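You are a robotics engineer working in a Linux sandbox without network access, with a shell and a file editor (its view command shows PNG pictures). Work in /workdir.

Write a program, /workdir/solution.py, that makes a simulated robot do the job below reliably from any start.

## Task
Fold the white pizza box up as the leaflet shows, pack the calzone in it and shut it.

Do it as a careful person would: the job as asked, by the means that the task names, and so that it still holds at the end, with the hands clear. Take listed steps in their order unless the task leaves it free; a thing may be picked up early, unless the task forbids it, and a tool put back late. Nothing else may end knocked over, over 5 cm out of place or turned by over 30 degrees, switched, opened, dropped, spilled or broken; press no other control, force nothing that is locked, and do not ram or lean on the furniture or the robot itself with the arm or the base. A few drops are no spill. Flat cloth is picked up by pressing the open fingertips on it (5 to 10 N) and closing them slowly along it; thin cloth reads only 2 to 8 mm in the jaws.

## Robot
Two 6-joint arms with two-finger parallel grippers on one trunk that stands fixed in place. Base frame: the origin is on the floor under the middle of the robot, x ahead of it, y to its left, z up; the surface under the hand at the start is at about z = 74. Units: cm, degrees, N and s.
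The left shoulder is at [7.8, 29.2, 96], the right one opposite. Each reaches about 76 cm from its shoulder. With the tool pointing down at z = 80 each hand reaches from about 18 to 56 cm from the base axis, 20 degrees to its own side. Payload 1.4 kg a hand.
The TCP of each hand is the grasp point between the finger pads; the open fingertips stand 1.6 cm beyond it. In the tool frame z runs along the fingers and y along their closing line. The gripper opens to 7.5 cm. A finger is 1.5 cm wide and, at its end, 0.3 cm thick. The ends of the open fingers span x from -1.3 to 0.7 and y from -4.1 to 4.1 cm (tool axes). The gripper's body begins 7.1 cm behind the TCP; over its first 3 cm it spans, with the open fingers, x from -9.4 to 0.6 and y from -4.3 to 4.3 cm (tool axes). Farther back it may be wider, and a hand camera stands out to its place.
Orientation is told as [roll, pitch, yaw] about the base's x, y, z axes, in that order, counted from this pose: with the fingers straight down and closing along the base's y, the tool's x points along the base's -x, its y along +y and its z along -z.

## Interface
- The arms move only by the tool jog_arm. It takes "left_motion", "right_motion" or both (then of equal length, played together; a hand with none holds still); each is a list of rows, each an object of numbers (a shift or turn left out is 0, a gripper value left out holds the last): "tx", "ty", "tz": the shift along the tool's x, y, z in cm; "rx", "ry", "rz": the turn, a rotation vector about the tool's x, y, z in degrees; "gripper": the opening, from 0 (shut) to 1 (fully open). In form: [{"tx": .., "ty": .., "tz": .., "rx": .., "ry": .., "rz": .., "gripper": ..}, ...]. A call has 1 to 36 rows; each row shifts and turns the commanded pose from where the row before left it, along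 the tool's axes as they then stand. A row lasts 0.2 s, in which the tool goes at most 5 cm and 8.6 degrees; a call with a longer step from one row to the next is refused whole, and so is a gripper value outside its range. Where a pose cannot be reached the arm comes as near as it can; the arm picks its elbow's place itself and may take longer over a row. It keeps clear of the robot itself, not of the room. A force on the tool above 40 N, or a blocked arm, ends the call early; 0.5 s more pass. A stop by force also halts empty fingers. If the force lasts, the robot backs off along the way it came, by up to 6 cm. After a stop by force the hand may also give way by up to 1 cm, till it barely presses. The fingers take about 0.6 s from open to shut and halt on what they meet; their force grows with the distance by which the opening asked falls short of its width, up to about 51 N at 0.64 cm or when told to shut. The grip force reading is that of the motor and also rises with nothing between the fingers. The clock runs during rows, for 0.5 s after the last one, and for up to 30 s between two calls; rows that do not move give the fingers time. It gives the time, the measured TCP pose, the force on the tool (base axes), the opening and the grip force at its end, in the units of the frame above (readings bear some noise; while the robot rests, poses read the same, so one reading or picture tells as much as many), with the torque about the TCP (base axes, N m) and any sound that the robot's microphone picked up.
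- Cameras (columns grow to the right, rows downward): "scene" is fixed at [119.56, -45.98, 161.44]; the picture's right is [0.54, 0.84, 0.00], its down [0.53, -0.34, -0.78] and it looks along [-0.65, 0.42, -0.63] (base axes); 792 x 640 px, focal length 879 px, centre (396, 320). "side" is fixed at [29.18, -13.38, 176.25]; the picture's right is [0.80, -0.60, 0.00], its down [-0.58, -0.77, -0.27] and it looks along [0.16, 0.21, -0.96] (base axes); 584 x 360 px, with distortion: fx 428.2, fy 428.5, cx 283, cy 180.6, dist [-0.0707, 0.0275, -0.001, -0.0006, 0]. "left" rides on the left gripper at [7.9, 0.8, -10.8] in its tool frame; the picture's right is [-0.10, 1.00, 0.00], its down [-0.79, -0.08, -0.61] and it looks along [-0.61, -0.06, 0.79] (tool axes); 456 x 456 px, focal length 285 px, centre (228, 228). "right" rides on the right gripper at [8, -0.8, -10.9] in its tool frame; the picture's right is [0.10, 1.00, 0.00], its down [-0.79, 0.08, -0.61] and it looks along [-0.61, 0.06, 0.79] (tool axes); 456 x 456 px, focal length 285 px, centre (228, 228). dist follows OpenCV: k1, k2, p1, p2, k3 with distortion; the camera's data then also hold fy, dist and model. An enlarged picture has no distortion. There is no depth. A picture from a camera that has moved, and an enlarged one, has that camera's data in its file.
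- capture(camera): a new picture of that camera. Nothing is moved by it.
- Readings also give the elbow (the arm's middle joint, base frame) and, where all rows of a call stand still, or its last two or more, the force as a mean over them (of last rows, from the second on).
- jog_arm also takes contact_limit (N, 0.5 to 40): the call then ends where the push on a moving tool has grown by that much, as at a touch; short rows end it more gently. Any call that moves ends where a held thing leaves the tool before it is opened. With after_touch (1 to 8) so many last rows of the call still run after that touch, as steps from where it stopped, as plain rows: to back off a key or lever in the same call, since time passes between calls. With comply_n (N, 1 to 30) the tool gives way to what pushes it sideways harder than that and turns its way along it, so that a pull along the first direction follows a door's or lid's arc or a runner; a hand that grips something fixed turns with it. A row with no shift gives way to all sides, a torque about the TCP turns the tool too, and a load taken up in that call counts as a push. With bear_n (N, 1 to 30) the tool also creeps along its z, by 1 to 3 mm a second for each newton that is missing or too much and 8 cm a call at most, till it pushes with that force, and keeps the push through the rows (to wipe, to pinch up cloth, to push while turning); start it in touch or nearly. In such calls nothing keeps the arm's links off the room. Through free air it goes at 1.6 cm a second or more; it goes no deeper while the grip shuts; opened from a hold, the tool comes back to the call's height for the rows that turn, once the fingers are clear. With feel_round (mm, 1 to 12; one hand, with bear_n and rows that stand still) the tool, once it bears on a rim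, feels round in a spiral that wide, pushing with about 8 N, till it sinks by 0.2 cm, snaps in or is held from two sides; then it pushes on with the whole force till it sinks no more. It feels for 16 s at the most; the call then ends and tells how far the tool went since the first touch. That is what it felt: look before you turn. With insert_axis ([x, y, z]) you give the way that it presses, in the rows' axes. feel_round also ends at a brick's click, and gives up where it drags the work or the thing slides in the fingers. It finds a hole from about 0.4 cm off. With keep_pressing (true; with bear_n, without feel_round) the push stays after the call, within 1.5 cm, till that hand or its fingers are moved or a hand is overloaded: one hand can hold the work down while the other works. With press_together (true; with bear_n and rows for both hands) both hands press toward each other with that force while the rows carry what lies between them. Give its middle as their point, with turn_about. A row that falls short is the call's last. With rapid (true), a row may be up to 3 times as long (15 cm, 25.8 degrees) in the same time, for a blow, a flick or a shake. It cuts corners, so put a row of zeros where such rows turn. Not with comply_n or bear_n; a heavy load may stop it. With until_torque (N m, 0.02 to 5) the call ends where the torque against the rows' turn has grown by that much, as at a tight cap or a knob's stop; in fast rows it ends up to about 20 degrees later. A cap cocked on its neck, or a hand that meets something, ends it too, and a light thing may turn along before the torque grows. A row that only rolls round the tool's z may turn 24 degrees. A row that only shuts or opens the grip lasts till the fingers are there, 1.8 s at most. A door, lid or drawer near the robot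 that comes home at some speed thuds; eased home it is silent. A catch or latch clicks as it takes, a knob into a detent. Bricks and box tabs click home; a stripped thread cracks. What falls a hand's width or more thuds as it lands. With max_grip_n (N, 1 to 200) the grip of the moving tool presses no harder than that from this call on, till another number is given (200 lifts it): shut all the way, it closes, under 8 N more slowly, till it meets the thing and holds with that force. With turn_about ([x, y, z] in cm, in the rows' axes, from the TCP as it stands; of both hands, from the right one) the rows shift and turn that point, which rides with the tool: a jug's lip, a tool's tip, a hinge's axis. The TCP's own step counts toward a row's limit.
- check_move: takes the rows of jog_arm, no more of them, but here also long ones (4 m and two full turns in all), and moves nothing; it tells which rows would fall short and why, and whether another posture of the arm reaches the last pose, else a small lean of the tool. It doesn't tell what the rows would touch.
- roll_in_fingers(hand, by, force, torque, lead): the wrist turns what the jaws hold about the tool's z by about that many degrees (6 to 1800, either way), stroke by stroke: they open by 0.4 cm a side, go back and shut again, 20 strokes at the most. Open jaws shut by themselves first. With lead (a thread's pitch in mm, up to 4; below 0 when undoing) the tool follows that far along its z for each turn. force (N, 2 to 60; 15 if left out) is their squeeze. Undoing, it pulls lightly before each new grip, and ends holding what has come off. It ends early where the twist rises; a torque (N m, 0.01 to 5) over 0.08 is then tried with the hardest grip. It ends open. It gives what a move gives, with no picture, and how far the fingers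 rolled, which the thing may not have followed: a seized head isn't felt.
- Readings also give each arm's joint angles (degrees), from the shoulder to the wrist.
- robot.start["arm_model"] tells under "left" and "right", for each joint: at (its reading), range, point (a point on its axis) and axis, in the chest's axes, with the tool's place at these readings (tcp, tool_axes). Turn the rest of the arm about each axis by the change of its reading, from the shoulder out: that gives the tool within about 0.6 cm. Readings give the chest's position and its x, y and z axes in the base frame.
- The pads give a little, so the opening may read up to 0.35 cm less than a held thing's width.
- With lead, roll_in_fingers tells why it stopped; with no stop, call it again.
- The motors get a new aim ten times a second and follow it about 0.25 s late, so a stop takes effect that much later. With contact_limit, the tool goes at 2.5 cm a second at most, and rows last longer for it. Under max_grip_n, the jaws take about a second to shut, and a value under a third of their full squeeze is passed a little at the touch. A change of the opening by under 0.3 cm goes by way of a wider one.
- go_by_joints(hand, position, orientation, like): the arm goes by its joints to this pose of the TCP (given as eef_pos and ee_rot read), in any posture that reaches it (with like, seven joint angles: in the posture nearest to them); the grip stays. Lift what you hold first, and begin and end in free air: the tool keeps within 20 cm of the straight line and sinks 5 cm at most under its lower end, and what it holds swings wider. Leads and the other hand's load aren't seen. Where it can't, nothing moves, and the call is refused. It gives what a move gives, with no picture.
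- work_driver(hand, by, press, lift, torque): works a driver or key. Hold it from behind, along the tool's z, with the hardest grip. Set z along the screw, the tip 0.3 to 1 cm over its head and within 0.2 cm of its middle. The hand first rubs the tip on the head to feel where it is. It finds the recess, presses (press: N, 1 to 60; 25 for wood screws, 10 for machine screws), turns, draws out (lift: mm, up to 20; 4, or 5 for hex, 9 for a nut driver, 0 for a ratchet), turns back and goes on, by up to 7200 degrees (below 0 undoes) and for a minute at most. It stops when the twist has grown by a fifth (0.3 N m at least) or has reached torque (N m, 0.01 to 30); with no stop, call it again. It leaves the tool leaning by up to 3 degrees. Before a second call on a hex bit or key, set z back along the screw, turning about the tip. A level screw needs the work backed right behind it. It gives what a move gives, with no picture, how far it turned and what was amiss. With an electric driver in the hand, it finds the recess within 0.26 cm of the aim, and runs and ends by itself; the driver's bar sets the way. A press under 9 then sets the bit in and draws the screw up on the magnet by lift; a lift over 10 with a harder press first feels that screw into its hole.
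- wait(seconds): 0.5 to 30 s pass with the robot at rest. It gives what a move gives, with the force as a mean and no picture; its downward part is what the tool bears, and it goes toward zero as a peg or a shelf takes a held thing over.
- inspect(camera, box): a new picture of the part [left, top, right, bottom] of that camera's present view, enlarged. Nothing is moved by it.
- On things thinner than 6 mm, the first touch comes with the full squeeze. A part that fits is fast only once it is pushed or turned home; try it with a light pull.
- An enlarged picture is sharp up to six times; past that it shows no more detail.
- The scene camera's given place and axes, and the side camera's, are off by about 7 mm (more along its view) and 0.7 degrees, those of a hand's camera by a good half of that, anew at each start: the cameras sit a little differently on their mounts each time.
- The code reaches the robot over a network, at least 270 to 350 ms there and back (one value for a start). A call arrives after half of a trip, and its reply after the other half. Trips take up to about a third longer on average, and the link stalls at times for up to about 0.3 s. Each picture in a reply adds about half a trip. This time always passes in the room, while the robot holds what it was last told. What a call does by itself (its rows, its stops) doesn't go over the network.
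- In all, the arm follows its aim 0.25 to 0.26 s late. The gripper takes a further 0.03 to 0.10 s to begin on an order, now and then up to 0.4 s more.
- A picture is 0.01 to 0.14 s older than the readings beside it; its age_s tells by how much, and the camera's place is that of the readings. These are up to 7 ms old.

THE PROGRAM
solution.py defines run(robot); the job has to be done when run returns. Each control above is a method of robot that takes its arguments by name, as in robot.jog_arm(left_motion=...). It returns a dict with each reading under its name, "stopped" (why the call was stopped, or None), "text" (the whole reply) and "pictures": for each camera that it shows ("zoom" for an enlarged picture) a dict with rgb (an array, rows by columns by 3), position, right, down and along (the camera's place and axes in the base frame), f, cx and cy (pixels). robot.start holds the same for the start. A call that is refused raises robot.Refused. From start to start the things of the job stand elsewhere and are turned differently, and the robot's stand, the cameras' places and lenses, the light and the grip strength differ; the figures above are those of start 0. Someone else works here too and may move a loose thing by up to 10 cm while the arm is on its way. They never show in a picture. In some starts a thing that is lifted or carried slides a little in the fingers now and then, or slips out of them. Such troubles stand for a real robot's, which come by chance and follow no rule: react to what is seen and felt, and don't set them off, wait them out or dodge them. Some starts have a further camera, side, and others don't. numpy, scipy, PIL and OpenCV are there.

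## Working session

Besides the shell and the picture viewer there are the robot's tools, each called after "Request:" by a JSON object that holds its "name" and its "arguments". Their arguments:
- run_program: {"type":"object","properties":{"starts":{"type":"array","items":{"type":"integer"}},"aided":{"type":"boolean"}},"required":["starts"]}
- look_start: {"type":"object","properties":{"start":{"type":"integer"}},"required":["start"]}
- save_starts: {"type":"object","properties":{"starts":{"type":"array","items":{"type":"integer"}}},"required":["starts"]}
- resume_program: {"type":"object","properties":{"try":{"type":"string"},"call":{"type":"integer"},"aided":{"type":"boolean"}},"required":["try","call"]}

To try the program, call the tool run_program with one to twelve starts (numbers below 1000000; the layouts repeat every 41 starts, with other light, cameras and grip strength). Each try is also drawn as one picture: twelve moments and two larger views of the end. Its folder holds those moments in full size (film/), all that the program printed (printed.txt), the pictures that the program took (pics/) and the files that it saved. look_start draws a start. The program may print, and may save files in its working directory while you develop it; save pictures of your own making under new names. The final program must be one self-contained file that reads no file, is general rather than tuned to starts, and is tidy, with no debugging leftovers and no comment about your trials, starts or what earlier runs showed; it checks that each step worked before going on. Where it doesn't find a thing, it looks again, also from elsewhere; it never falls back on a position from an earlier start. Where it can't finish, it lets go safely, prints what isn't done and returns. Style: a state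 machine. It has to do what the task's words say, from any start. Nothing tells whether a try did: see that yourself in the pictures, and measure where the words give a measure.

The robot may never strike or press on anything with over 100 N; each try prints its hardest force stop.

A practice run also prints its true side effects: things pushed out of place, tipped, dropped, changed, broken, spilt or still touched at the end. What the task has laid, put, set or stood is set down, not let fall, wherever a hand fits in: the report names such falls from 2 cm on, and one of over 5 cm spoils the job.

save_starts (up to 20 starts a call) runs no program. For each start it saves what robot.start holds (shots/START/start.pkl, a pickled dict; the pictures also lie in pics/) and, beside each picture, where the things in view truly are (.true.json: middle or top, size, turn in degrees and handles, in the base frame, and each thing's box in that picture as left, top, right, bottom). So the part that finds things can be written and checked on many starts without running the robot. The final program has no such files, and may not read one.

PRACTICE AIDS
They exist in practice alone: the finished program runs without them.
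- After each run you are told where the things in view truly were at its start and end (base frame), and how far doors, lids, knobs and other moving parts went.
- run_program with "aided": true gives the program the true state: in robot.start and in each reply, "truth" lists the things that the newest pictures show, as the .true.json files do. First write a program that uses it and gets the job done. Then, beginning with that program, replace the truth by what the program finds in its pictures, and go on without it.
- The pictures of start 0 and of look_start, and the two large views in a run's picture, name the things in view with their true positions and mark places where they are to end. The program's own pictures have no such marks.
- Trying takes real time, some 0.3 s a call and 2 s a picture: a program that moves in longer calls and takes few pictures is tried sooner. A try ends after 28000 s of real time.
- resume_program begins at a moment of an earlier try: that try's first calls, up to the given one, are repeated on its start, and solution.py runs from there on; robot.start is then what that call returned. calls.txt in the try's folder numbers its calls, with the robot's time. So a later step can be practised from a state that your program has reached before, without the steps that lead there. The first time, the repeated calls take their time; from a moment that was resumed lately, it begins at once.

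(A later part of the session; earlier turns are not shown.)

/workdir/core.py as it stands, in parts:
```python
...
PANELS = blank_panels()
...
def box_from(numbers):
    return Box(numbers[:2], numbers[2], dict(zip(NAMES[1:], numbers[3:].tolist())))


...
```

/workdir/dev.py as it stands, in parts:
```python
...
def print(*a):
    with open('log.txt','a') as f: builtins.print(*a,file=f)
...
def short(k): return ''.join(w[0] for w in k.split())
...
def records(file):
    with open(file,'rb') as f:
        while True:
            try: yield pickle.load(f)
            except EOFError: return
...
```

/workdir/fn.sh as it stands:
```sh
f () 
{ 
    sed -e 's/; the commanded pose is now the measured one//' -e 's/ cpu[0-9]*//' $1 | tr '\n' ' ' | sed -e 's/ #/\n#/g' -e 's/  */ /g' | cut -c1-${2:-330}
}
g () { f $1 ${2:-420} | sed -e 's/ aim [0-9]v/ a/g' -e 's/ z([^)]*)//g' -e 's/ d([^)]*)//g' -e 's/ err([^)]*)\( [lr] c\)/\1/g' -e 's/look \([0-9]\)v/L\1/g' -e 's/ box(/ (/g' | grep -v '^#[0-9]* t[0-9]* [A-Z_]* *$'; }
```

```bash
cd /workdir; cat src/c_box.py; . ./fn.sh; g runs/093_start213/log.txt 300
```

```text
# ---------------------------------------------------------------- the box

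CARD = 0.3
SIDES = {'left': -1, 'right': 1}
ENDS = {'front': -1, 'back': 1}
# A panel hangs on its parent at a point, reaches out from it in a direction and has an outline. All are
# given in the flat blank: from the middle of the base, u to the right and v toward the lid.
Panel = namedtuple('Panel', 'parent hinge out outline')
Block = namedtuple('Block', 'middle axes half')


def blank_panels():
    def whole(half):
        return half + [(-u, v) for u, v in reversed(half)]

    panels = {
        'base': Panel(None, (0, 0), (0, -1), whole([(8.65, -9.15), (8.65, 9.15)])),
        'front wall': Panel('base', (0, -9.15), (0, -1), whole([(8.82, -14.46), (8.82, -9.15)])),
        'wall top': Panel('front wall', (0, -14.46), (0, -1), whole([(8.42, -15.12), (8.42, -14.46)])),
        'inner wall': Panel('wall top', (0, -15.12), (0, -1), whole(
            [(3.0, -20.37), (3.25, -20.7), (6.3, -20.7), (6.55, -20.37), (8.13, -20.37), (8.42, -15.12)])),
        'back wall': Panel('base', (0, 9.15), (0, 1), whole([(8.7, 9.15), (8.7, 14.46)])),
        'lid': Panel('back wall', (0, 14.46), (0, 1), whole([(8.33, 14.46), (8.33, 31.79)])),
        'lid flap': Panel('lid', (0, 31.79), (0, 1), whole([(7.7, 31.85), (6.56, 36.25)]))}
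    wing = [(8.2, 15.0), (9.03, 15.15), (10.07, 15.83), (11.03, 16.94), (11.9, 18.4), (12.74, 19.95), (12.74, 29.4),
            (8.2, 31.2)]
    ear = [(9.05, 8.82), (13.83, 8.82), (13.83, 12.8), (12.85, 14.8), (9.05, 14.8)]
    for side, s in SIDES.items():
        panels[f'{side} side'] = Panel('base', (8.65 * s, 0), (s, 0),
                                       [(8.65 * s, -8.9), (13.98 * s, -8.9), (13.98 * s, 8.9), (8.65 * s, 8.9)][::s])
        panels[f'{side} lid wing'] = Panel('lid', (8.2 * s, 24.5), (s, 0), [(u * s, v) for u, v in wing][::s])
        for end, e in ENDS.items():
            panels[f'{side} {end} ear'] = Panel(f'{side} side', (8.65 * s, 8.82 * e), (0, e),
                                                [(u * s, v * e) for u, v in ear][::s * e])
    return {name: Panel(p.parent, np.r_[p.hinge, 0.0], np.r_[p.out, 0.0], np.array([(u, v, 0) for u, v in p.outline]))
            for name, p in panels.items()}


PANELS = blank_panels()


def width(name):
    """How far a panel reaches from its crease."""
    panel = PANELS[name]
    return ((panel.outline - panel.hinge) @ panel.out).max()


def carried_by(name):
    """A panel and all that hang on it."""
    return [name] + [other for child, p in PANELS.items() if p.parent == name for other in carried_by(child)]


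FRONT = carried_by('front wall')
LATCHED = {'front wall': 90, 'wall top': 80, 'inner wall': 100, 'left side': 90, 'right side': 90,
           'left front ear': 90, 'right front ear': 90}


class Box:
    """Where the box lies, and by how many degrees each crease is folded."""

    def __init__(self, middle, yaw, angles=None):
        self.middle, self.yaw = np.array([middle[0], middle[1], TABLE]), float(yaw)
        self.angles = {**dict.fromkeys(PANELS, 0.0), **(angles or {})}
        self.axes = turn(Z, yaw)
        self.u, self.v = self.axes[:, 0], self.axes[:, 1]
        self.frames = {'base': (self.axes, self.middle + Z * CARD / 2)}

    def folded(self, angles):
        return Box(self.middle, self.yaw, {**self.angles, **angles})

    @property
    def slope(self):
        """The lid's angle from lying flat: 180 when it is shut."""
        return self.angles['back wall'] + self.angles['lid']

    @property
    def bend(self):
        """The inner wall's angle from the front wall: 180 when it is rolled in."""
        return self.angles['wall top'] + self.angles['inner wall']

    @property
    def latched(self):
        return self.angles['front wall'] > 82 and self.bend > 165

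    @property
    def settled(self):
        """The creases that other panels hold as they are."""
        ears = ['left front ear', 'right front ear'] * (self.angles['front wall'] > 35)
        return ears + (FRONT + ['left side', 'right side']) * self.latched

    def rim(self):
        """Points all along the panels' edges."""
        outlines = [self.outline(name) for name in PANELS]
        return np.concatenate([np.linspace(a, b, int(np.linalg.norm(b - a) / 2) + 1, endpoint=False)
                               for outline in outlines for a, b in zip(outline, np.roll(outline, 1, 0))])

    def at(self, u, v, height=0.0):
        return self.middle + apply(self.axes, np.stack(np.broadcast_arrays(u, v, height), -1))

    def frame(self, name):
        """The turn and the shift that take a panel's middle plane from the flat blank to the room."""
        if name not in self.frames:
            panel = PANELS[name]
            axes, shift = self.frame(panel.parent)
            fold = turn((panel.out[1], -panel.out[0], 0), self.angles[name])
            self.frames[name] = axes @ fold, shift + axes @ (panel.hinge - fold @ panel.hinge)
        return self.frames[name]

    def crease(self, name):
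        """A point on a panel's crease, the way it points when flat, and the way it folds."""
        axes, shift = self.frame(PANELS[name].parent)
        return shift + axes @ PANELS[name].hinge, axes @ PANELS[name].out, axes[:, 2]

    def outline(self, name):
        axes, shift = self.frame(name)
        return shift + PANELS[name].outline @ axes.T

    def blocks(self, without=()):
        """The panels that stand off the table, as things to keep clear of."""
        blocks = []
        for name, panel in PANELS.items():
            if name not in without and self.outline(name)[:, 2].max() > TABLE + 1.8:
                axes, shift = self.frame(name)
                low, high = panel.outline.min(0), panel.outline.max(0)
                blocks.append(Block(shift + axes @ (low + high) / 2, axes, (high - low + Z * CARD) / 2))
        return blocks


def front_folded(box, wall, bend):
    """The box with its front wall at one angle, and the inner wall bent from that by another."""
    top = np.interp(bend, (0, 60, 120, 180), (0, 8, 35, 80))
    return box.folded({'front wall': wall, 'wall top': top, 'inner wall': bend - top})
#0 t0 SURVEY calibrate box (32.0 8.0 23.7) leaf [ 40.15 46.55 -27.26] board [ 61.15 -10.4 63.75] edge None
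#8 t7 CALIBRATE crease_front box (32.1 7.8 23.9) leaf [ 40.15 46.55 -27.26] board [58.45 -9.95 65.62] edge (45, np.float64(10.8)) gauge [ 0.06 -0.06 -0.02] scene (0.4 0.1 0.5 0.7 -0.2 0.3) side (0.2 0.3 0.2 0.1 -0.5 0.3) left (-0.2 0.1 0.1 0.1 -0.3 0.1 0.8 -0.7 0.2 -0.8 1.3 0.2 0.0 0.1 0.1 0.8 -0.1 
#41 t91 CREASE_FRONT a r c0.2 L4 (32.2 7.4 23.7) wt=4 iw=5
#53 t118 CREASE_FRONT a r c0.2 L4 (32.2 7.2 23.7) iw=18
#65 t141 RAISE_SIDES goal (32.2 7.2 47.7) 1s slide a l c0.0 L6 (31.8 7.2 30.8) goal (37.8 13.2 54.8) 1s slide a l c0.0 L6 (35.4 12.2 40.0) a l c0.4 L4 (35.3 12.0 
#129 t242 RAISE_SIDES a l c0.3 a r c1.1 L6 (35.3 12.2 39.8) ls=90 lfe=-20 lbe=-24
#162 t316 RAISE_SIDES a l c0.0 L4 (35.4 12.2 40.0) rs=17
#175 t343 RAISE_SIDES a l c0.0 L4 (34.6 11.7 39.5) rs=33
#187 t366 RAISE_SIDES a r c0.4 a l c0.4 L5 (34.6 11.7 39.6) rs=96 rfe=-44 rbe=-44
#230 t451 FOLD_EARS a l c0.4 a r c1.2 L4 (34.6 11.6 39.5) ls=80 lfe=90
#261 t514 FOLD_EARS a r c0.7 a l c2.3 !! 293 ['stopped in row 1 (right hand): the force on the tool passed its limit at 40 N (the readings are from after the stop)'] Trouble while folding the ears in: a hand
#293 t562 RECOVER L4 (34.4 10.1 44.4) rs=96 rfe=-43 rbe=-4
#299 t567 FOLD_EARS a r c0.7 a l c2.1 L4 (34.4 9.2 46.8) rs=96 rbe=1
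#344 t639 FOLD_EARS a r c0.7 a l c2.1 L4 (34.3 7.8 51.6) rs=96 rbe=-3
#387 t705 FOLD_EARS a r c0.8 a l c1.9 L4 (33.5 6.4 59.5) rs=96 rbe=-2
#427 t769 FOLD_EARS a r c0.8 a l c2.0 !! 455 ['stopped in row 3 (left hand): the force on the tool passed its limit at 51 N (the readings are from after the stop)'] Trouble while folding the ears in: a hand was stopped: stop
#455 t812 RECOVER L6 (33.3 4.1 58.0) rs=96 rfe=-43 rbe=5
#463 t818 FOLD_EARS a r c0.4 a l c2.7 !! 494 ['stopped in row 2 (left hand): the force on the tool passed its limit at 40 N (the readings are from after the stop)'] Trouble while folding the ears in: a hand was stopped: sto
#494 t861 RECOVER L6 (33.1 1.6 53.2) rs=96 rfe=-43 rbe=5
#502 t866 FOLD_EARS a r c0.3 a l c2.2 L4 Eiw+4 (33.5 -0.7 49.6) rs=96 rbe=5
#545 t939 FOLD_EARS a Eiw+4 r c0.3 a Eiw+5 l c1.6 !! 569 ['stopped in row 1 (left hand): the force on the tool passed its limit at 42 N (the readings are from after the stop)'] Trouble while folding the ears in: a hand was s
#569 t983 RECOVER L4 (33.5 -1.1 49.0) rs=95 rfe=-43 rbe=5
#575 t989 FOLD_EARS a r c0.3 a l c1.8 !! 612 ['stopped in row 6 (right hand): the force on the tool passed its limit at 40 N (the readings are from after the stop)'] Trouble while folding the ears in: the left hand was stopp
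#612 t1051 RECOVER L4 (33.9 -3.0 46.5) rs=96 rfe=-43 rbe=5
#618 t1057 FOLD_EARS a r c0.7 a l c1.9 L4 (34.3 -3.3 46.6) rs=95 rbe=5
#662 t1125 FOLD_EARS a r c0.3 a l c1.6 !! 689 ['stopped in row 3 (left hand): the force on the tool passed its limit at 49 N (the readings are from after the stop)'] Trouble while folding the ears in: a hand was stopped: st
```

```bash
cd /workdir; ls runs/093_start213 runs/093_start213/film; ls runs/093_start213/pics | sed -n 55,110p | tr '\n' ' '; sed -n 262,346p runs/093_start213/calls.txt | cut -c1-200; cat dev.py
```

```text
runs/093_start213:
calls.txt
film
film.png
log.txt
pics
printed.txt
solution.py
start.pkl
state.pkl
trace.txt
views.pkl

runs/093_start213/film:
00_0s.png
01_51s.png
02_86s.png
03_136s.png
04_179s.png
05_251s.png
06_338s.png
07_490s.png
08_605s.png
09_830s.png
10_983s.png
11_1167s.png
058_right.json 058_right.png 061_right.json 061_right.png 063_left.json 063_left.png 064_right.json 064_right.png 066_zoom.json 066_zoom.png 067_zoom.json 067_zoom.png 069_right.json 069_right.png 073_right.json 073_right.png 076_right.json 076_right.png 078_left.json 078_left.png 079_right.json 079_right.png 080_zoom.json 080_zoom.png 081_zoom.json 081_zoom.png 085_left.json 085_left.png 101_left.json 101_left.png 102_right.json 102_right.png 103_zoom.json 103_zoom.png 104_zoom.json 104_zoom.png 105_zoom.json 105_zoom.png 106_zoom.json 106_zoom.png 111_left.json 111_left.png 134_left.json 134_left.png 135_right.json 135_right.png 136_zoom.json 136_zoom.png 137_zoom.json 137_zoom.png 138_zoom.json 138_zoom.png 139_zoom.json 139_zoom.png 143_left.json 143_left.png 262 520.6 s jog_arm
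263 523.6 s jog_arm
264 524.0 s capture
265 525.5 s jog_arm
266 527.9 s jog_arm
267 531.8 s jog_arm
268 532.1 s capture
269 534.0 s jog_arm
270 535.8 s jog_arm
271 537.0 s jog_arm
272 538.1 s jog_arm
273 539.1 s jog_arm
274 540.3 s jog_arm
275 541.5 s jog_arm
276 542.8 s jog_arm
277 543.8 s jog_arm
278 544.9 s jog_arm
279 546.1 s jog_arm
280 547.1 s jog_arm
281 548.3 s jog_arm
282 549.5 s jog_arm
283 550.6 s jog_arm
284 551.7 s jog_arm
285 552.9 s jog_arm
286 554.0 s jog_arm
287 555.0 s jog_arm
288 556.3 s jog_arm
289 557.4 s jog_arm
290 558.5 s jog_arm
291 559.7 s jog_arm
292 560.8 s jog_arm
293 561.8 s jog_arm
294 564.5 s jog_arm
295 567.3 s jog_arm
296 567.6 s capture
297 568.1 s capture
298 568.6 s inspect
299 569.1 s inspect
300 574.2 s jog_arm
301 575.5 s jog_arm
302 575.8 s capture
303 577.5 s jog_arm
304 579.9 s jog_arm
305 582.8 s jog_arm
306 583.1 s capture
307 584.8 s jog_arm
308 586.7 s jog_arm
309 587.7 s jog_arm
310 588.8 s jog_arm
311 589.9 s jog_arm
312 591.0 s jog_arm
313 592.1 s jog_arm
314 593.1 s jog_arm
315 594.2 s jog_arm
316 595.3 s jog_arm
317 596.3 s jog_arm
318 597.4 s jog_arm
319 598.4 s jog_arm
320 599.7 s jog_arm
321 600.7 s jog_arm
322 601.7 s jog_arm
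323 602.9 s jog_arm
324 604.0 s jog_arm
325 605.1 s jog_arm
326 606.5 s jog_arm
327 607.6 s jog_arm
328 608.6 s jog_arm
329 609.9 s jog_arm
330 611.0 s jog_arm
331 612.1 s jog_arm
332 613.2 s jog_arm
333 614.3 s jog_arm
334 615.4 s jog_arm
335 616.5 s jog_arm
336 617.6 s jog_arm
337 618.7 s jog_arm
338 634.5 s wait
339 636.8 s jog_arm
340 639.4 s jog_arm
341 639.7 s capture
342 640.2 s capture
343 640.7 s inspect
344 641.2 s inspect
345 644.1 s jog_arm
346 644.4 s capture
import os
os.environ['OMP_NUM_THREADS']=os.environ['OPENBLAS_NUM_THREADS']='1'
import builtins, pickle, time, traceback, glob
from core import *
import core
cv2.setNumThreads(1)
np.set_printoptions(suppress=True,precision=2,linewidth=200)
def print(*a):
    with open('log.txt','a') as f: builtins.print(*a,file=f)
core.print=print
def short(k): return ''.join(w[0] for w in k.split())
def vec(v,n=1): return '('+' '.join(f'{x:.{n}f}' for x in v)+')'
class Spy:
    def __init__(s,robot): s.r=robot; s.start=robot.start; s.Refused=robot.Refused; s.truth={}; s.n=0; s.pics=0; s.take(robot.start)
    def take(s,r):
        for t in r.get('truth') or []: s.truth[t['name'].replace('white pizza box ','').replace('white pizza ','')]=t
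    def __getattr__(s,k):
        if k.startswith('__'): raise AttributeError(k)
        def f(**a):
            r=getattr(s.r,k)(**a); s.n+=1; s.take(r); s.pics+=len(r.get('pictures') or {})
            extra=[l[:200] for l in r['text'].split('\n') if l and not l.startswith(('time','left_','right_','chest','stops so far')) and 'joints allow' not in l]
            if extra and k in('jog_arm','wait'): print('  !!',s.n,extra)
            return r
        return f
class Stop(Exception): pass
class Dev(Job):
    FIX=False; STOP=None; LIMIT=3400; TROUBLES=99; SHARE=9
    def __init__(s,robot,start=None):
        s.spy=Spy(robot)
        if start: s.spy.start=start
        else: pickle.dump({k:({c:{**p,'rgb':np.zeros(p['rgb'].shape[:2]+(0,),np.uint8)} for c,p in v.items()} if k=='pictures' else v) for k,v in robot.start.items()},open('start.pkl','wb'))
        super().__init__(s.spy); s.gauge=np.zeros(3); s.taken=[]; s.t0=time.process_time(); s.shown={}; s.count=Counter()
        view_of=s.eyes.view_of
        def noted(camera,picture,blocks):
            v=view_of(camera,picture,blocks); s.taken.append(dict(camera=camera,pic=s.spy.pics,reply={k:x for k,x in s.hands.reply.items() if k.endswith(('angles','width'))},blocks=blocks)); return v
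        s.eyes.view_of=noted
        for name in STATES: setattr(s,name,s.wrapped(name,getattr(s,name)))
    KEEP=('box','leaflet','board','edge','strokes','contents','gauge','interrupted')
    def wrapped(s,name,f):
        def g():
            if name!='recover' and s.edge is not None:
                s.dump('state',dict(call=s.spy.n,state=name,errors=s.eyes.errors,aim=s.hands.aim,goal=s.hands.goal,**{k:getattr(s,k) for k in s.KEEP}))
            s.count[name]+=1
            if name==s.STOP or s.hands.reply['time']>s.LIMIT or s.count['recover']>s.TROUBLES or s.count[name]>STATES[name][1]*s.SHARE+1: raise Stop
            if (name,s.spy.n)!=getattr(s,'last',None): print(f"#{s.spy.n} t{s.hands.reply['time']:.0f} cpu{time.process_time()-s.t0:.0f} {name.upper()}")
            r=f()
            if name in('survey','calibrate') and s.box is not None:
                t=s.true(); print('  ',r,'box',vec(numbers_of(s.box)[:3]),'leaf',s.leaflet,'board',s.board,'edge',s.edge and (round(bearing(s.edge[0])),round(s.edge[1],1)))
                s.dump('views',dict(kind=name,taken=s.taken,true=t and numbers_of(t))); s.taken=[]
                if t and name=='calibrate':
                    s.gauge=numbers_of(s.box)[:3]-numbers_of(t)[:3]; print('   gauge',s.gauge)
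                if name=='calibrate':
                    for c,e in s.eyes.errors.items(): print('   ',c,vec(e))
            return r
        return g
    def dump(s,file,x):
        with open(file+'.pkl','ab') as f: pickle.dump(x,f)
    def true(s):
        t=s.spy.truth
        if 'box' not in t: return None
        b=t['box']; yaw=b['yaw']
        if 'front wall' in t and 'back wall' in t and abs(b['tilt'])<3:
            y=bearing(np.array(t['back wall']['pivot'])-t['front wall']['pivot'])-90
            if abs(wrap(y-yaw))<1: yaw=y
        return Box(b['centre'],yaw,{k:v['now'] for k,v in t.items() if 'now' in v})
    def report(s,kind,expected,loose,extra=''):
        t=s.true(); n=len(s.taken)
        s.dump('views',dict(kind=kind,call=s.spy.n,taken=s.taken,expected=numbers_of(expected),loose=loose,got=numbers_of(s.box),true=t and numbers_of(t),gauge=s.gauge,errors=s.eyes.errors)); s.taken=[]
        A=(t or s.box).angles; line=f'   {kind} {n}v'; bad=False
        if t:
            d=numbers_of(s.box)-numbers_of(t); d[:3]-=s.gauge; d[2]=wrap(d[2]); e=dict(zip(NAMES[1:],d[3:])); e['inner wall']+=e.pop('wall top')
            bad=np.abs(d[:2]).max()>1 or abs(d[2])>3 or max(map(abs,e.values()))>10
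            line+=f' err{vec(d[:3])}'*bool(np.abs(d[:2]).max()>.25 or abs(d[2])>.8)+''.join(f' E{short(k)}{v:+.0f}' for k,v in e.items() if abs(v)>3.5)+' BAD'*bool(bad)+f" tilt{s.spy.truth['box']['tilt']}"*(s.spy.truth['box']['tilt']>1)
        if kind=='look':
            line+=f' box{vec(numbers_of(s.box)[:3])} '+' '.join(f'{short(k)}={v:.0f}' for k,v in A.items() if abs(v-s.shown.get(k,0))>2.5 or k in loose); s.shown={k:v if abs(v-s.shown.get(k,0))>2.5 or k in loose else s.shown.get(k,0) for k,v in A.items()}
        print(line+extra)
        if bad and s.FIX: s.box=box_from(numbers_of(t)+np.r_[s.gauge,np.zeros(14)])
    def look(s,expected,loose=()):
        try: super().look(expected,loose)
        finally: s.report('look',expected,loose)
    def aim(s,plan,ways):
        was=s.box; path=None
        try: path=super().aim(plan,ways); return path
        finally: s.report('aim',was,(),f' {plan.hand[0]} c{plan.cost:.1f} z{vec(plan.path[1].axes[:,2]@was.axes)}'+(f' d{vec(path[1].tip-plan.path[1].tip)}' if path else ''))
    def better_place(s,rate):
        t=time.process_time(); r=super().better_place(rate)
        if r: print(f"   goal {vec(numbers_of(r)[:3])} {time.process_time()-t:.0f}s")
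        return r
    def carry(s,p): print('   carry'); super().carry(p)
    def slide(s,p): print('   slide'); super().slide(p)
    def see_calzone(s,views,near,span):
        c=super().see_calzone(views,near,span); t=s.spy.truth.get('calzone')
        s.dump('views',dict(kind='calzone',call=s.spy.n,taken=s.taken,near=near,span=span,true=t,errors=s.eyes.errors)); s.taken=[]
        print('   calzone',c and vec(np.r_[c.foot,c.yaw]),t and (t['centre'],t['yaw'])); return c
    def go(s,state='survey'):
        try: s.run(state)
        except Stop: print('STOPPED')
        except Exception: print(traceback.format_exc())
        print(f"END t{s.hands.reply['time']:.0f} cpu{time.process_time()-s.t0:.0f} calls {s.spy.n} pics {s.spy.pics}")
def records(file):
    with open(file,'rb') as f:
        while True:
            try: yield pickle.load(f)
            except EOFError: return
def resumed(robot,folder,call,cls=Dev):
    folder=glob.glob(f'/workdir/runs/{folder}*')[0]; st=pickle.load(open(folder+'/start.pkl','rb')); pickle.dump(st,open('start.pkl','wb'))
    r=[r for r in records(folder+'/state.pkl') if r['call']==call][0]
    s=cls(robot,st); s.spy.n=call; s.hands.note(robot.start if 'left_joint angles' in robot.start else s.spy.wait(seconds=.5))
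    for k in s.KEEP: setattr(s,k,r[k])
    s.eyes.errors=r['errors']; s.eyes.relax([]); s.hands.aim=r['aim']; s.hands.goal=r['goal']
    return s,r['state']
def traced(s,states,quiet=()):
    """Write the hands' places, and the true angles, after each move of a stroke."""
    hands=s.hands; play=hands.play; s.on=False
    def g(paths,*a,**k):
        r=play(paths,*a,**k); names=[f.name for f in traceback.extract_stack()]
        if 'travel' in names or 'lookout' in names or 'unpin' in names: return r
        state=[n for n in names if n in STATES or n in('break_crease','slide','carry','sweep')][-1]
        seen=state in states
        if seen and (state!='break_crease' or k.get('max_grip_n')==14 or a==(1.0,)): s.spy.capture(camera='scene' if state!='break_crease' else list(paths)[0])
        t=s.true() or s.box; loc=lambda x:vec((x-s.box.middle)@s.box.axes)
        line=f"{s.spy.n} {state}"
        for h in paths:
            p=paths[h][-1]; line+=f" {h[0]} goal{loc(p.tip)} lag{vec((p.tip-hands.pose(h)[0])@s.box.axes)} rot{vec(to_vector(p.axes@hands.pose(h)[1].T)@s.box.axes,0)} f{vec(hands.goal[h].force@s.box.axes,0)} w{hands.opening(h):.2f}"
        if seen:
            line+=' |'+''.join(f' {short(k)}{v:.0f}' for k,v in t.angles.items() if abs(v-s.traced.get(k,0))>1.5); s.traced.update({k:v for k,v in t.angles.items() if abs(v-s.traced.get(k,0))>1.5})
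            line+=f" b{vec(np.r_[((t.middle+np.r_[s.gauge[:2],0]-s.box.middle)@s.box.axes)[:2],wrap(t.yaw+s.gauge[2]-s.box.yaw)])}"+f" tilt{s.spy.truth['box']['tilt']}"*(s.spy.truth['box']['tilt']>0.5)
            c=s.spy.truth.get('calzone')
            if state=='pack' and c: line+=f" cz{c['centre']} {c['yaw']} tip{vec(hands.pose(list(paths)[0])[0])}"
        with open('trace.txt','a') as f: builtins.print(line,r or '',file=f)
        return r
    s.traced={}; hands.play=g
```

View /workdir/runs/093_start213/film/08_605s.png

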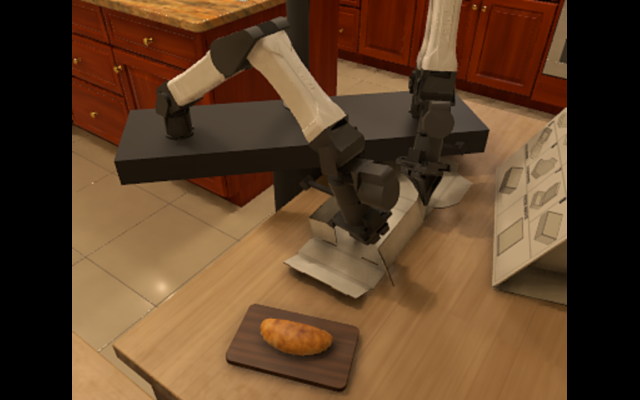

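```bash
cd /workdir; grep -a -E "^(27[0-9]|28[0-9]|29[0-4]|30[7-9]|31[0-9]|32[0-9]|33[0-9]) " runs/093_start213/trace.txt | cut -c1-170
```

```text
270 fold_ears l goal(12.8 10.7 1.8) lag(1.1 -0.9 0.8) rot(-2 -2 0) f(-1 1 -0) w0.00 
271 fold_ears l goal(12.0 12.1 1.7) lag(1.2 -0.5 0.8) rot(-2 -2 0) f(-2 1 -0) w0.00 
272 fold_ears l goal(12.0 12.1 1.7) lag(0.7 -0.6 0.5) rot(-1 -2 0) f(-1 2 4) w0.00 
273 fold_ears l goal(12.0 12.1 1.7) lag(0.7 -0.5 0.5) rot(-1 -2 0) f(-1 1 4) w0.00 
274 fold_ears l goal(10.8 13.1 1.6) lag(-0.0 0.3 0.1) rot(1 -1 0) f(-1 1 4) w0.00 
275 fold_ears l goal(8.9 13.5 1.5) lag(0.4 -0.0 0.2) rot(1 -1 0) f(-2 1 4) w0.00 
276 fold_ears l goal(6.8 13.0 1.4) lag(-1.1 -0.3 0.1) rot(-0 1 -1) f(-1 0 4) w0.00 
277 fold_ears l goal(6.8 13.0 1.4) lag(-0.8 -0.3 0.1) rot(-1 1 -1) f(-3 -0 4) w0.00 
278 fold_ears l goal(6.8 13.0 1.4) lag(-0.6 -0.3 0.1) rot(-0 1 -1) f(-3 -1 3) w0.00 
279 fold_ears l goal(5.3 12.0 1.3) lag(-1.8 -0.9 0.2) rot(-2 3 -2) f(-3 -1 3) w0.00 
280 fold_ears l goal(5.3 12.0 1.3) lag(-1.8 -0.8 0.1) rot(-2 3 -2) f(-3 -2 3) w0.00 
281 fold_ears l goal(5.3 12.0 1.3) lag(-1.8 -0.8 0.1) rot(-2 3 -2) f(-4 -2 3) w0.00 
282 fold_ears l goal(4.5 10.7 1.3) lag(-2.0 -1.0 0.1) rot(-2 4 -2) f(-3 -2 3) w0.00 
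283 fold_ears l goal(4.5 10.7 1.3) lag(-1.9 -1.0 0.1) rot(-2 4 -2) f(-3 -3 2) w0.00 
284 fold_ears l goal(4.5 10.7 1.3) lag(-1.9 -1.0 0.1) rot(-2 4 -2) f(-4 -3 2) w0.00 
285 fold_ears l goal(4.1 9.1 1.3) lag(-2.2 -1.6 0.1) rot(-3 5 -3) f(-3 -3 2) w0.00 
286 fold_ears l goal(4.1 9.1 1.3) lag(-2.2 -1.6 0.1) rot(-3 5 -3) f(-3 -4 1) w0.00 
287 fold_ears l goal(4.1 9.1 1.3) lag(-2.3 -1.5 0.1) rot(-3 5 -3) f(-3 -4 0) w0.00 
288 fold_ears l goal(4.3 7.5 1.2) lag(-2.4 -1.9 0.1) rot(-4 5 -3) f(-2 -4 1) w0.00 
289 fold_ears l goal(4.3 7.5 1.2) lag(-2.4 -1.9 0.2) rot(-4 5 -3) f(-2 -4 0) w0.00 
290 fold_ears l goal(4.3 7.5 1.2) lag(-2.5 -1.8 0.1) rot(-4 5 -3) f(-2 -4 0) w0.00 
291 fold_ears l goal(5.2 5.9 1.3) lag(-2.1 -1.3 0.1) rot(-2 4 -2) f(-2 -4 0) w0.00 
292 fold_ears l goal(5.2 5.9 1.3) lag(-2.0 -1.0 0.1) rot(-2 4 -2) f(-2 -4 1) w0.00 
293 fold_ears l goal(5.2 5.9 1.3) lag(-2.1 -0.3 -0.2) rot(-0 4 -2) f(0 0 0) w0.00 stopped in row 1 (right hand): the force on the tool passed its limit at 40 N (the readi
294 recover l goal(6.4 6.7 10.0) lag(0.5 -0.6 0.4) rot(-1 -1 0) f(0 0 0) w0.00 
307 fold_ears l goal(12.4 12.9 4.7) lag(0.2 0.3 0.1) rot(0 0 -0) f(0 0 0) w0.00 
308 fold_ears l goal(10.2 13.1 1.9) lag(1.2 -0.7 0.5) rot(-1 -3 1) f(-2 0 -0) w0.00 
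309 fold_ears l goal(9.2 13.4 1.9) lag(1.0 -0.4 0.3) rot(-1 -3 0) f(-2 -0 -0) w0.00 
310 fold_ears l goal(9.2 13.4 1.9) lag(0.7 -0.3 0.2) rot(-0 -2 0) f(-1 -0 -0) w0.00 
311 fold_ears l goal(9.2 13.4 1.9) lag(0.2 -0.2 0.0) rot(-0 -1 0) f(-0 -1 -1) w0.00 
312 fold_ears l goal(8.0 13.5 1.8) lag(-0.4 0.4 -0.3) rot(1 0 1) f(1 -2 -2) w0.00 
313 fold_ears l goal(8.0 13.5 1.8) lag(-0.2 0.4 -0.2) rot(1 0 1) f(0 -2 -3) w0.00 
314 fold_ears l goal(6.7 13.2 1.8) lag(-1.1 0.1 -0.2) rot(1 2 -0) f(1 -2 -3) w0.00 
315 fold_ears l goal(6.7 13.2 1.8) lag(-0.8 0.2 -0.2) rot(1 2 -0) f(-1 -2 -2) w0.00 
316 fold_ears l goal(6.7 13.2 1.8) lag(-0.4 0.2 -0.2) rot(1 1 0) f(-2 -2 -2) w0.00 
317 fold_ears l goal(5.5 12.5 1.7) lag(-1.4 -0.5 -0.1) rot(-1 3 -1) f(-2 -3 -3) w0.00 
318 fold_ears l goal(5.5 12.5 1.7) lag(-1.3 -0.4 -0.1) rot(-1 3 -1) f(-3 -4 -3) w0.00 
319 fold_ears l goal(5.5 12.5 1.7) lag(-1.3 -0.3 -0.2) rot(-1 3 -1) f(-4 -4 -2) w0.00 
320 fold_ears l goal(4.5 11.2 1.7) lag(-1.7 -0.8 -0.2) rot(-2 4 -2) f(-3 -4 -2) w0.00 
321 fold_ears l goal(4.5 11.2 1.7) lag(-1.7 -0.8 -0.2) rot(-2 4 -2) f(-2 -4 -3) w0.00 
322 fold_ears l goal(4.5 11.2 1.7) lag(-1.7 -0.8 -0.2) rot(-2 4 -2) f(-2 -4 -3) w0.00 
323 fold_ears l goal(4.0 10.2 1.6) lag(-2.3 -1.3 -0.2) rot(-2 6 -3) f(-1 -4 -3) w0.00 
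324 fold_ears l goal(4.0 10.2 1.6) lag(-2.3 -1.3 -0.2) rot(-3 6 -3) f(-2 -4 -2) w0.00 
325 fold_ears l goal(4.0 10.2 1.6) lag(-2.3 -1.3 -0.2) rot(-3 6 -3) f(-2 -4 -2) w0.00 
326 fold_ears l goal(3.9 8.6 1.7) lag(-2.7 -1.6 -0.2) rot(-3 6 -4) f(-2 -4 -2) w0.00 
327 fold_ears l goal(3.9 8.6 1.7) lag(-2.7 -1.6 -0.2) rot(-4 6 -4) f(-2 -4 -2) w0.00 
328 fold_ears l goal(3.9 8.6 1.7) lag(-2.7 -1.6 -0.2) rot(-4 6 -4) f(-2 -4 -2) w0.00 
329 fold_ears l goal(4.4 6.9 1.7) lag(-2.6 -1.5 -0.1) rot(-3 5 -5) f(-1 -4 -2) w0.00 
330 fold_ears l goal(4.4 6.9 1.7) lag(-2.6 -1.5 -0.2) rot(-3 6 -5) f(-2 -4 -1) w0.00 
331 fold_ears l goal(4.4 6.9 1.7) lag(-2.6 -1.4 -0.2) rot(-3 5 -5) f(-2 -4 -1) w0.00 
332 fold_ears l goal(5.3 5.7 1.7) lag(-1.8 -2.3 -0.1) rot(-3 4 -4) f(-2 -3 -1) w0.00 
333 fold_ears l goal(5.3 5.7 1.7) lag(-1.9 -2.3 -0.1) rot(-3 5 -4) f(1 -4 -3) w0.00 
334 fold_ears l goal(5.3 5.7 1.7) lag(-1.5 -0.2 -0.4) rot(0 3 -2) f(1 -4 -3) w0.00 
335 fold_ears l goal(6.4 4.9 1.7) lag(-0.6 0.7 -0.6) rot(2 1 0) f(0 -3 -3) w0.00 
336 fold_ears l goal(6.4 4.9 1.7) lag(-0.6 0.7 -0.7) rot(2 1 0) f(1 -3 -3) w0.00 
337 fold_ears l goal(6.4 4.9 1.7) lag(-0.6 0.7 -0.6) rot(2 1 -0) f(0 -2 -3) w0.00 
339 fold_ears l goal(4.1 5.8 8.9) lag(0.0 -0.3 0.2) rot(-0 -0 0) f(0 0 0) w0.00 
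```

```bash
cd /workdir; cat > t14.py <<'E'
from dev import *
import re,sys
rows=[]
for d in sorted(glob.glob('runs/0[89][0-9]_start*')):
    try: S=list(records(d+'/state.pkl')); V=[r for r in records(d+'/views.pkl') if r['kind'] in('look','aim') and r.get('true') is not None]
    except Exception as e: continue
    for a,b in zip(S,S[1:]+[dict(call=1e9,state='')]):
        if a['state']!='fold_ears' or b['call']==a['call']: continue
        vs=[v for v in V if a['call']<v['call']<=b['call']]
        aims=[v for v in vs if v['kind']=='aim']
        if not aims or vs[-1]['kind']!='look': continue
        A=box_from(aims[-1]['true']).angles; B=box_from(vs[-1]['true']).angles
        ear=[n for n in vs[-1]['loose'] if 'ear' in n]
        if not ear: continue
        ear=ear[0]; side=PANELS[ear].parent
        rows.append((round(A[side]),d[5:],short(ear),round(A[ear]),'->',round(B[side]),round(B[ear]),round(float(np.linalg.norm(np.array(vs[-1]['true'][:2])-aims[-1]['true'][:2])),1)))
rows.sort()
for lo,hi in((0,70),(70,80),(80,85),(85,88),(88,90),(90,92),(92,94),(94,120)):
    r=[x for x in rows if lo<=x[0]<hi]; bad=[x for x in r if x[6]<75]
    builtins.print(lo,hi,len(r),'bad',len(bad),'moved',round(np.mean([x[-1] for x in r]),2) if r else 0, [x[1:] for x in bad][:5])
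E
python3 t14.py; sed -n 1,218p src/f_work.py
```

```text
0 70 2 bad 0 moved 0.0 []
70 80 21 bad 0 moved 0.03 []
80 85 40 bad 1 moved 0.11 [('087_start127', 'rfe', -1, '->', 84, 7, 1.6)]
85 88 31 bad 6 moved 0.65 [('089_start173', 'rbe', -10, '->', 86, 11, 3.2), ('089_start185', 'rfe', 19, '->', 83, 67, 1.1), ('085_start124', 'lfe', -16, '->', 88, 1, 3.1), ('085_start145', 'rbe', -13, '->', 87, 4, 0.8), ('085_start145', 'rbe', 4, '->', 87, 37, 3.6)]
88 90 33 bad 5 moved 0.27 [('085_start134', 'rfe', -13, '->', 88, 8, 1.0), ('089_start185', 'rfe', -17, '->', 86, 19, 1.2), ('093_start231', 'lfe', -16, '->', 88, -10, 0.3), ('093_start233', 'rfe', 4, '->', 92, 34, 1.3), ('089_start184', 'rfe', -18, '->', 89, 1, 4.1)]
90 92 21 bad 0 moved 0.13 []
92 94 34 bad 10 moved 0.56 [('087_start128', 'lfe', -36, '->', 94, -1, 1.2), ('087_start130', 'rbe', -30, '->', 92, -7, 1.1), ('089_start164', 'rfe', -32, '->', 88, 4, 0.9), ('089_start185', 'lfe', 4, '->', 94, 2, 1.9), ('093_start232', 'rbe', -33, '->', 93, -3, 0.3)]
94 120 52 bad 43 moved 1.37 [('080_start42', 'rbe', -37, '->', 94, 1, 3.4), ('087_start145', 'rbe', -36, '->', 94, -2, 1.6), ('087_start145', 'rfe', -36, '->', 94, 4, 1.0), ('093_start214', 'rbe', 4, '->', 93, 14, 2.6), ('093_start234', 'rfe', -39, '->', 94, -39, 0.3)]


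# ---------------------------------------------------------------- working with one hand while the other holds

PIN_FORCE = 16.0
SLIDE_FORCE = 9.0
HOVER = 8.5
EASY = 5.5
PARKING = np.array([(swing, -22, 100, 70, 90, 0) for swing in (0, 20, 40, 60, 80)], float)
# The box before a stroke, the ways to do it, the ways to hold the card down meanwhile, the panels that the
# fingers may touch, the room that those sweep, and the points under which the table has to be.
Stroke = namedtuple('Stroke', 'box ways pins touched swept borne near', defaults=[()])


def pin_ways(spots, costs):
    """Shut fingers come down on one of some spots of the card and press on it."""
    axes = attitudes((0, 20, 40), 8, 6)
    tips = spots[:, None] + Z * bulge(axes, -Z)[:, None]
    tips = tips[:, :, None] + Z * np.array([HOVER, 3, 0, 0])[:, None]
    cost = np.asarray(costs)[:, None] + (lean_of(axes) / 35) ** 2
    return Ways(tips.reshape(-1, 4, 3), np.tile(axes, (len(spots), 1, 1))[:, None], np.zeros(4),
                -Z * np.array([0, 0, 0, PIN_FORCE])[:, None], cost.ravel())


def carry_ways(road, name, angle):
    """The jaws take a standing wall, hold it at an angle and draw the box along a road by it."""
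    heights = np.r_[HOVER - 2.5, 0, 0, [0.4] * (len(road) - 1), 0, 0, HOVER - 2.5][:, None]
    gaps = np.r_[4, 4, [0] * (len(road) + 1), 3, 3]
    places, tilts, flips = np.array(list(itertools.product((0, -3.5, 3.5), range(-40, 41, 10), (1, -1)))).T[..., None]
    stops = [box.folded({name: angle}) for box in road[:1] * 2 + road + road[-1:] * 3]
    axes, shifts = (np.array(part) for part in zip(*(box.frame(name) for box in stops)))
    hinge, out = PANELS[name].hinge, PANELS[name].out
    along = np.cross(out, Z)
    tips = shifts + apply(axes, (hinge + out * 2.6 + along * places)[:, None]) + Z * heights
    axes = axes @ tool(along * sin(tilts) - out * cos(tilts), Z * flips)[:, None]
    return Ways(tips, axes, gaps, np.zeros((len(stops), 3)), ((places / 5) ** 2 + (tilts / 35) ** 2)[:, 0])


class Bench:
    """Both arms at work on the box, among the things that are to stay as they are."""

    def __init__(self, hands):
        self.hands, self.arms = hands, hands.arms
        self.box = self.leaflet = self.board = self.edge = self.pin = None
        self.whim, self.random = 0.0, np.random.default_rng(0)

    @property
    def things(self):
        return leaflet_blocks(self.leaflet) + board_blocks(self.board)

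    def travel(self, hand, end, gap, grip=FULL_GRIP, polite=True):
        """Take a free hand to a posture; the other makes way if it has to and can."""
        hands, arm, other = self.hands, self.arms[hand], OTHER[hand]

        def find(margin):
            return route(arm, hands.joints(hand), end, gap, self.things, self.box.blocks(), hands.shells(other), margin)

        stops = find(3.0)
        if stops is None and polite and not (self.pin and self.pin.hand == other):
            self.park(other, arm.shells(np.linspace(hands.joints(hand), end, 6), gap), False)
            stops = find(3.0)
        stops = stops or find(1.5) or find(0.3)
        if stops is None:
            raise Trouble(f'no clear way for the {hand} arm')
        path, last = [], hands.joints(hand)
        for stop in stops:
            count = int(np.abs(stop - last).max() / 3) + 2
            path += [Pose(*arm.pose(q), gap, NO_FORCE) for q in np.linspace(last, stop, count)[1:]]
            last = stop
        hands.settle(hand)
        hands.move(hand, thinned(path), 4.5, max_grip_n=grip)
        hands.settle(hand)

    def park(self, hand, shells, polite=True):
        """Draw an arm up and back, well clear of these shells of the other."""
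        if self.pin and self.pin.hand == hand:
            self.unpin()
        arm, gap = self.arms[hand], self.hands.goal[hand].gap
        places = PARKING * [1 if hand == 'left' else -1, 1, 1, 1, 1, 1]
        room = np.minimum(arm_gap(arm.shells(places, gap)[:, None], shells).min(1) - 6,
                          clearance(arm.balls(places, gap), self.things, self.box.blocks()))
        place = places[np.argmax(np.minimum(room, 3) - np.abs(places[:, 0]) / 60)]
        if np.abs(self.hands.joints(hand) - place).max() > 8:
            self.travel(hand, place, gap, polite=polite)

    def approach(self, plan):
        self.travel(plan.hand, plan.q[0], plan.path[0].gap)

    def on_table(self, points):
        """How far points lie inside the table's near edge."""
        return points @ self.edge[0] - self.edge[1]

    def roads(self):
        return Roads(self.box, self.leaflet, self.board, self.on_table)

    def choose(self, stroke):
        """The cost of a stroke, the best plan for it, and that for the hand that holds the card down."""
        best, card = (np.inf, None, None), stroke.box.blocks(stroke.touched)
        borne = self.on_table(stroke.borne).min(-1) > 1
        if not borne.any():
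            return best
        whims = self.whim * self.random.random(len(stroke.ways.cost))
        ways = stroke.ways._replace(cost=np.where(borne, stroke.ways.cost + whims, np.inf))
        if stroke.pins:
            tipping = (self.on_table(stroke.pins.tips[:, -1]) < 2) & (stroke.pins.forces[-1, 2] < 0)
            holds = stroke.pins._replace(cost=np.where(tipping, np.inf, stroke.pins.cost))
        for hand in HANDS:
            works = feasible(self.arms[hand], ways, self.things, card, stroke.swept, 30)
            if works and works[0].cost < best[0]:
                choice = (works[0].cost, works[0], None)
                if stroke.pins:
                    pins = feasible(self.arms[OTHER[hand]], holds, self.things, stroke.near or stroke.box.blocks(), most=600)
                    moments = np.arange(len(stroke.pins.gaps) - len(stroke.ways.gaps), len(stroke.pins.gaps))
                    choice = best_pair(works, pins, np.maximum(moments, 3))
                best = min(best, choice, key=lambda choice: choice[0])
        return best

    def better_place(self, rate):
        """The best place for the box, by rate(box, limit) and the effort to take it there; None if it may stay."""
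        best, goal = rate(self.box, np.inf), None
        if best < EASY:
            return None
        roads = self.roads()
        efforts = roads.efforts + self.whim * self.random.random(len(roads.efforts)) + np.maximum(-roads.room, 0) * 2 + 1
        tried = np.where(roads.efforts > 0, roads.apart(self.box), 0)
        for spacing in (0.75, 0.4):
            for k in np.argsort(efforts):
                if efforts[k] + 1 >= best:
                    break
                if tried[k] >= spacing:
                    tried = np.minimum(tried, roads.apart(roads.box(k)))
                    cost = rate(roads.box(k), best - efforts[k]) + efforts[k]
                    if cost < best:
                        best, goal = cost, roads.box(k)
            if np.isfinite(best):
                return goal
        raise Trouble('there is no place for the box where the arms reach it')

    def rate(self, strokes, box, limit):
        """The cost of the hardest of these strokes on a box, as far as it is under the limit."""
        worst = 0
        for stroke in strokes:
            worst = max(worst, self.choose(stroke(box))[0])
            if worst >= limit:
                break
        return worst

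    def carry_plans(self, road):
        """A plan for one hand to draw the box along a road by a standing wall."""
        plans = []
        for name in ('left side', 'right side', 'front wall'):
            if abs(self.box.angles[name] - 90) < 24:
                ways = carry_ways(road, name, 89 if self.box.latched else 95)
                ways = ways._replace(cost=ways.cost + self.whim * self.random.random(len(ways.cost)))
                plans += [plan for hand in HANDS for plan in feasible(self.arms[hand], ways, self.things, [])
                          if clears(plan, road[:1] * 2 + road[-1:] * 2, [name, 'wall top', 'inner wall'])]
        return sorted(plans, key=lambda plan: plan.cost)[:1]

    def make_way(self, plan):
        """Park the other arm if it is near the path of this plan."""
        if arm_gap(plan.shells, self.hands.shells(OTHER[plan.hand])).min() < 7:
            self.park(OTHER[plan.hand], plan.shells)

    def slide_plans(self, road):
        """Plans for both hands to press on the card, well apart, and take it along a road."""
        stops = road[:1] * 3 + road + road[-1:] * 2
        heights = np.r_[HOVER, 3, [0] * (len(road) + 2), HOVER]
        forces = -Z * SLIDE_FORCE * np.r_[0, 0, 0, [1] * len(road), 0, 0][:, None]
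        axes = attitudes((0, 20, 40), 8, 6)
        spots = np.array(list(itertools.product((-4.5, 0, 4.5), (-5, 0, 5))) + [
            (u, v) for v, name in ((-12, 'front wall'), (12, 'back wall')) for u in (-4, 4)
            if abs(self.box.angles[name]) < 4])
        tracks = np.stack([box.at(*spots.T, CARD) for box in stops], 1)
        tracks = tracks[self.on_table(tracks).min(1) > 2]
        tips = (tracks + Z * heights[:, None])[:, None] + Z * bulge(axes, -Z)[:, None, None]
        ways = Ways(tips.reshape(-1, len(stops), 3), np.tile(axes, (len(tracks), 1, 1))[:, None], np.zeros(len(stops)),
                    forces, np.tile((lean_of(axes) / 35) ** 2, len(tracks)))
        plans = [[plan for plan in feasible(self.arms[hand], ways, self.things, [], most=150) if clears(plan, stops)]
                 for hand in HANDS]
        if not all(plans):
            return None
        for plan in plans[0] + plans[1]:
            forces = [pose.force for pose in with_drag(plan.path[3:-2])]
            plan.cost += 0.4 * max(np.abs(plan.arm.strain(plan.q[4:-2], forces)).max() - 5, 0) ** 2
        left, right = (np.array([plan.balls[2, 0] for plan in side]) for side in plans)
        apart = np.linalg.norm(left[:, None] - right, axis=-1)
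        cost, *pair = best_pair(*plans, np.arange(len(stops)), np.where(apart > 9, np.maximum(4 - apart / 4, 0) ** 2, np.inf))
        return pair if np.isfinite(cost) else None

    def unpin(self):
        if self.pin:
            pin, self.pin = self.pin, None
            if arm_gap(pin.shells, self.hands.shells(OTHER[pin.hand])).min() < ARM_ROOM:
                self.pin = pin
                self.park(OTHER[pin.hand], pin.shells)
                self.pin = None
            self.hands.play({pin.hand: pin.path[2::-1]})
            self.hands.settle(pin.hand)


def clears(plan, stops, touched=()):
    """Whether an arm that moves with the box from stop to stop is clear of its other panels, at both ends."""
    return all((block_gap(plan.balls[k], stops[k].blocks(touched)) - RADII).min() > 0.2 for k in (1, -2))


def with_drag(path):
    """A path for sliding, with the force that the table's friction takes."""
    return [pose._replace(force=pose.force + unit(pose.tip - last.tip) * 0.5 * SLIDE_FORCE)
            for last, pose in zip(path, path[1:])]


def thinned(path):
    """Every pose of a dense path that a row at full speed would end on."""
    kept = [path[0]]
    for pose, after in zip(path[1:], path[2:]):
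        if Hands.rows_for(kept[-1], after, 4.5) > 1:
            kept.append(pose)
    return kept + path[-1:]
```

```bash
cd /workdir; cat > t15.py <<'E'
from dev import *
for d in sorted(glob.glob('runs/0[89][0-9]_start*')):
    try: V=[r for r in records(d+'/views.pkl') if r['kind'] in('look','aim') and r.get('true') is not None]; L=[l for l in open(d+'/log.txt') if l.startswith(('   look','   aim','   carry'))]
    except Exception as e: continue
    k=0; out=[]
    for l in L:
        if l.startswith('   carry'):
            if k+1<len(V) and V[k+1]['kind']=='look':
                A=box_from(V[k]['true']).angles; B=box_from(V[k+1]['true']).angles
                if A['front wall']<80: out.append(f"{A['left side']:.0f}/{A['right side']:.0f}>{B['left side']:.0f}/{B['right side']:.0f}")
        else: k+=1
    if out: builtins.print(d[5:8],d[14:],*out,end=' | ')
E
python3 t15.py; echo; grep -n "def overhang" -A8 src/*.py | cut -d- -f3- ; grep -n "def bulge" -A8 src/*.py | cut -d- -f3-;  grep -n "def attitudes" -A12 src/*.py | cut -d- -f3-
```

```text
080 42 94/85>92/85 84/85>84/92 | 080 46 89/24>90/24 81/82>81/90 81/90>81/91 91/91>90/92 | 080 63 84/85>91/85 91/82>91/82 91/82>91/82 91/82>91/82 91/82>92/82 86/92>86/92 86/92>91/92 | 080 94 81/84>81/84 81/84>90/84 | 085 124 88/79>88/79 78/79>89/79 | 085 127 87/0>87/0 86/26>87/26 87/82>87/82 77/82>88/82 88/82>88/82 87/88>88/88 88/88>88/88 | 085 134 93/0>92/0 85/83>92/83 86/83>90/83 90/88>91/88 | 085 135 80/83>89/83 | 085 142 89/0>89/0 88/21>89/21 81/78>81/87 81/78>81/87 81/87>90/87 | 085 145 81/79>92/79 92/88>92/88 | 087 123 84/80>84/91 | 087 125 78/79>87/79 87/79>87/79 | 087 127 84/0>84/0 84/12>84/12 83/84>84/84 75/74>84/74 84/85>84/84 | 087 128 93/30>92/29 84/82>92/82 92/80>91/80 85/88>85/88 85/88>85/88 | 087 129 94/80>91/80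 91/91>91/91 | 087 130 78/80>80/91 92/91>92/92 | 087 135 81/75>91/75 91/89>91/89 | 087 136 79/77>86/77 86/88>86/88 86/88>86/88 | 087 142 86/0>86/0 86/27>86/27 79/83>79/92 79/84>79/91 87/91>87/91 | 087 145 82/82>82/92 90/91>90/91 | 087 147 82/76>82/85 82/75>89/75 | 088 130 92/90>91/90 | 089 164 77/84>86/84 86/84>86/84 78/83>87/83 86/92>87/92 | 089 165 82/80>91/80 91/77>91/88 91/88>91/88 | 089 173 84/0>84/0 75/77>84/77 73/77>84/77 84/77>84/77 84/87>84/87 | 089 175 83/75>91/75 84/75>91/75 87/83>91/82 | 089 179 85/0>85/0 85/20>85/20 77/81>85/81 77/81>86/82 | 089 180 89/0>89/0 88/77>89/77 80/82>90/82 89/83>90/83 | 089 181 80/81>80/92 88/84>87/92 87/92>87/92 | 089 182 81/73>90/73 82/73>90/73 89/83>90/83 | 089 184 87/81>87/89 72/89>88/88 79/88>88/88 88/89>88/89 | 089 185 86/82>86/89 92/89>92/89 | 089 187 76/74>76/85 76/77>76/85 86/85>85/85 | 093 214 78/0>78/0 76/29>78/29 69/92>64/92 64/92>63/92 63/92>63/92 64/92>64/92 | 093 220 94/84>95/84 89/77>92/77 86/77>92/77 92/84>92/84 | 093 223 90/0>90/0 82/77>90/77 81/77>91/77 90/87>91/86 | 093 225 77/86>77/92 77/92>88/92 88/92>88/92 88/92>88/92 | 093 229 82/80>82/89 82/81>92/81 | 093 230 79/80>79/89 79/80>79/89 90/89>90/89 | 093 231 88/20>88/20 82/78>82/92 89/92>89/92 | 093 232 89/93>90/92 81/83>90/83 90/83>90/92 90/92>90/92 | 093 233 83/82>92/82 92/92>92/92 | 
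src/e_plan.py:87:def overhang(axes, direction):
    """By how many degrees the flank of the shut fingers that faces this way draws back from their tip."""
    edges = unit([(0, 0.25, -1), (0, -0.25, -1), (-0.84, 0.25, -1), (-0.84, -0.25, -1)])
    return -np.degrees(np.arcsin((apply(inverse(axes), direction) @ edges.T).max(-1)))


def feasible(arm, ways, things, card, swept=(), most=40):
    """The best ways that one arm can take, as plans."""
    q, room = arm.solve(ways.tips, np.broadcast_to(ways.axes, ways.tips.shape + (3,)))
src/e_plan.py:81:def bulge(axes, direction):
    """How far the end of the shut fingers stands out from its middle in a direction."""
    x, y, _ = np.moveaxis(np.abs(apply(inverse(axes), direction)), -1, 0)
    return 0.75 * x + 0.3 * y


def overhang(axes, direction):
    """By how many degrees the flank of the shut fingers that faces this way draws back from their tip."""
    edges = unit([(0, 0.25, -1), (0, -0.25, -1), (-0.84, 0.25, -1), (-0.84, -0.25, -1)])
src/e_plan.py:71:def attitudes(leans, bearings=12, rolls=12):
    """Tool axes that lean by these angles to all sides, rolled all the way round."""
    pointing = [leaning(level(b), lean) for lean in leans for b in np.arange(0, 360, 360 / bearings if lean else 360)]
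    return tool(np.array(pointing)[:, None], level(np.arange(0, 360, 360 / rolls))).reshape(-1, 3, 3)


def lean_of(axes):
    return np.degrees(np.arccos(np.clip(-axes[..., 2, 2], -1, 1)))


def bulge(axes, direction):
    """How far the end of the shut fingers stands out from its middle in a direction."""
    x, y, _ = np.moveaxis(np.abs(apply(inverse(axes), direction)), -1, 0)
```

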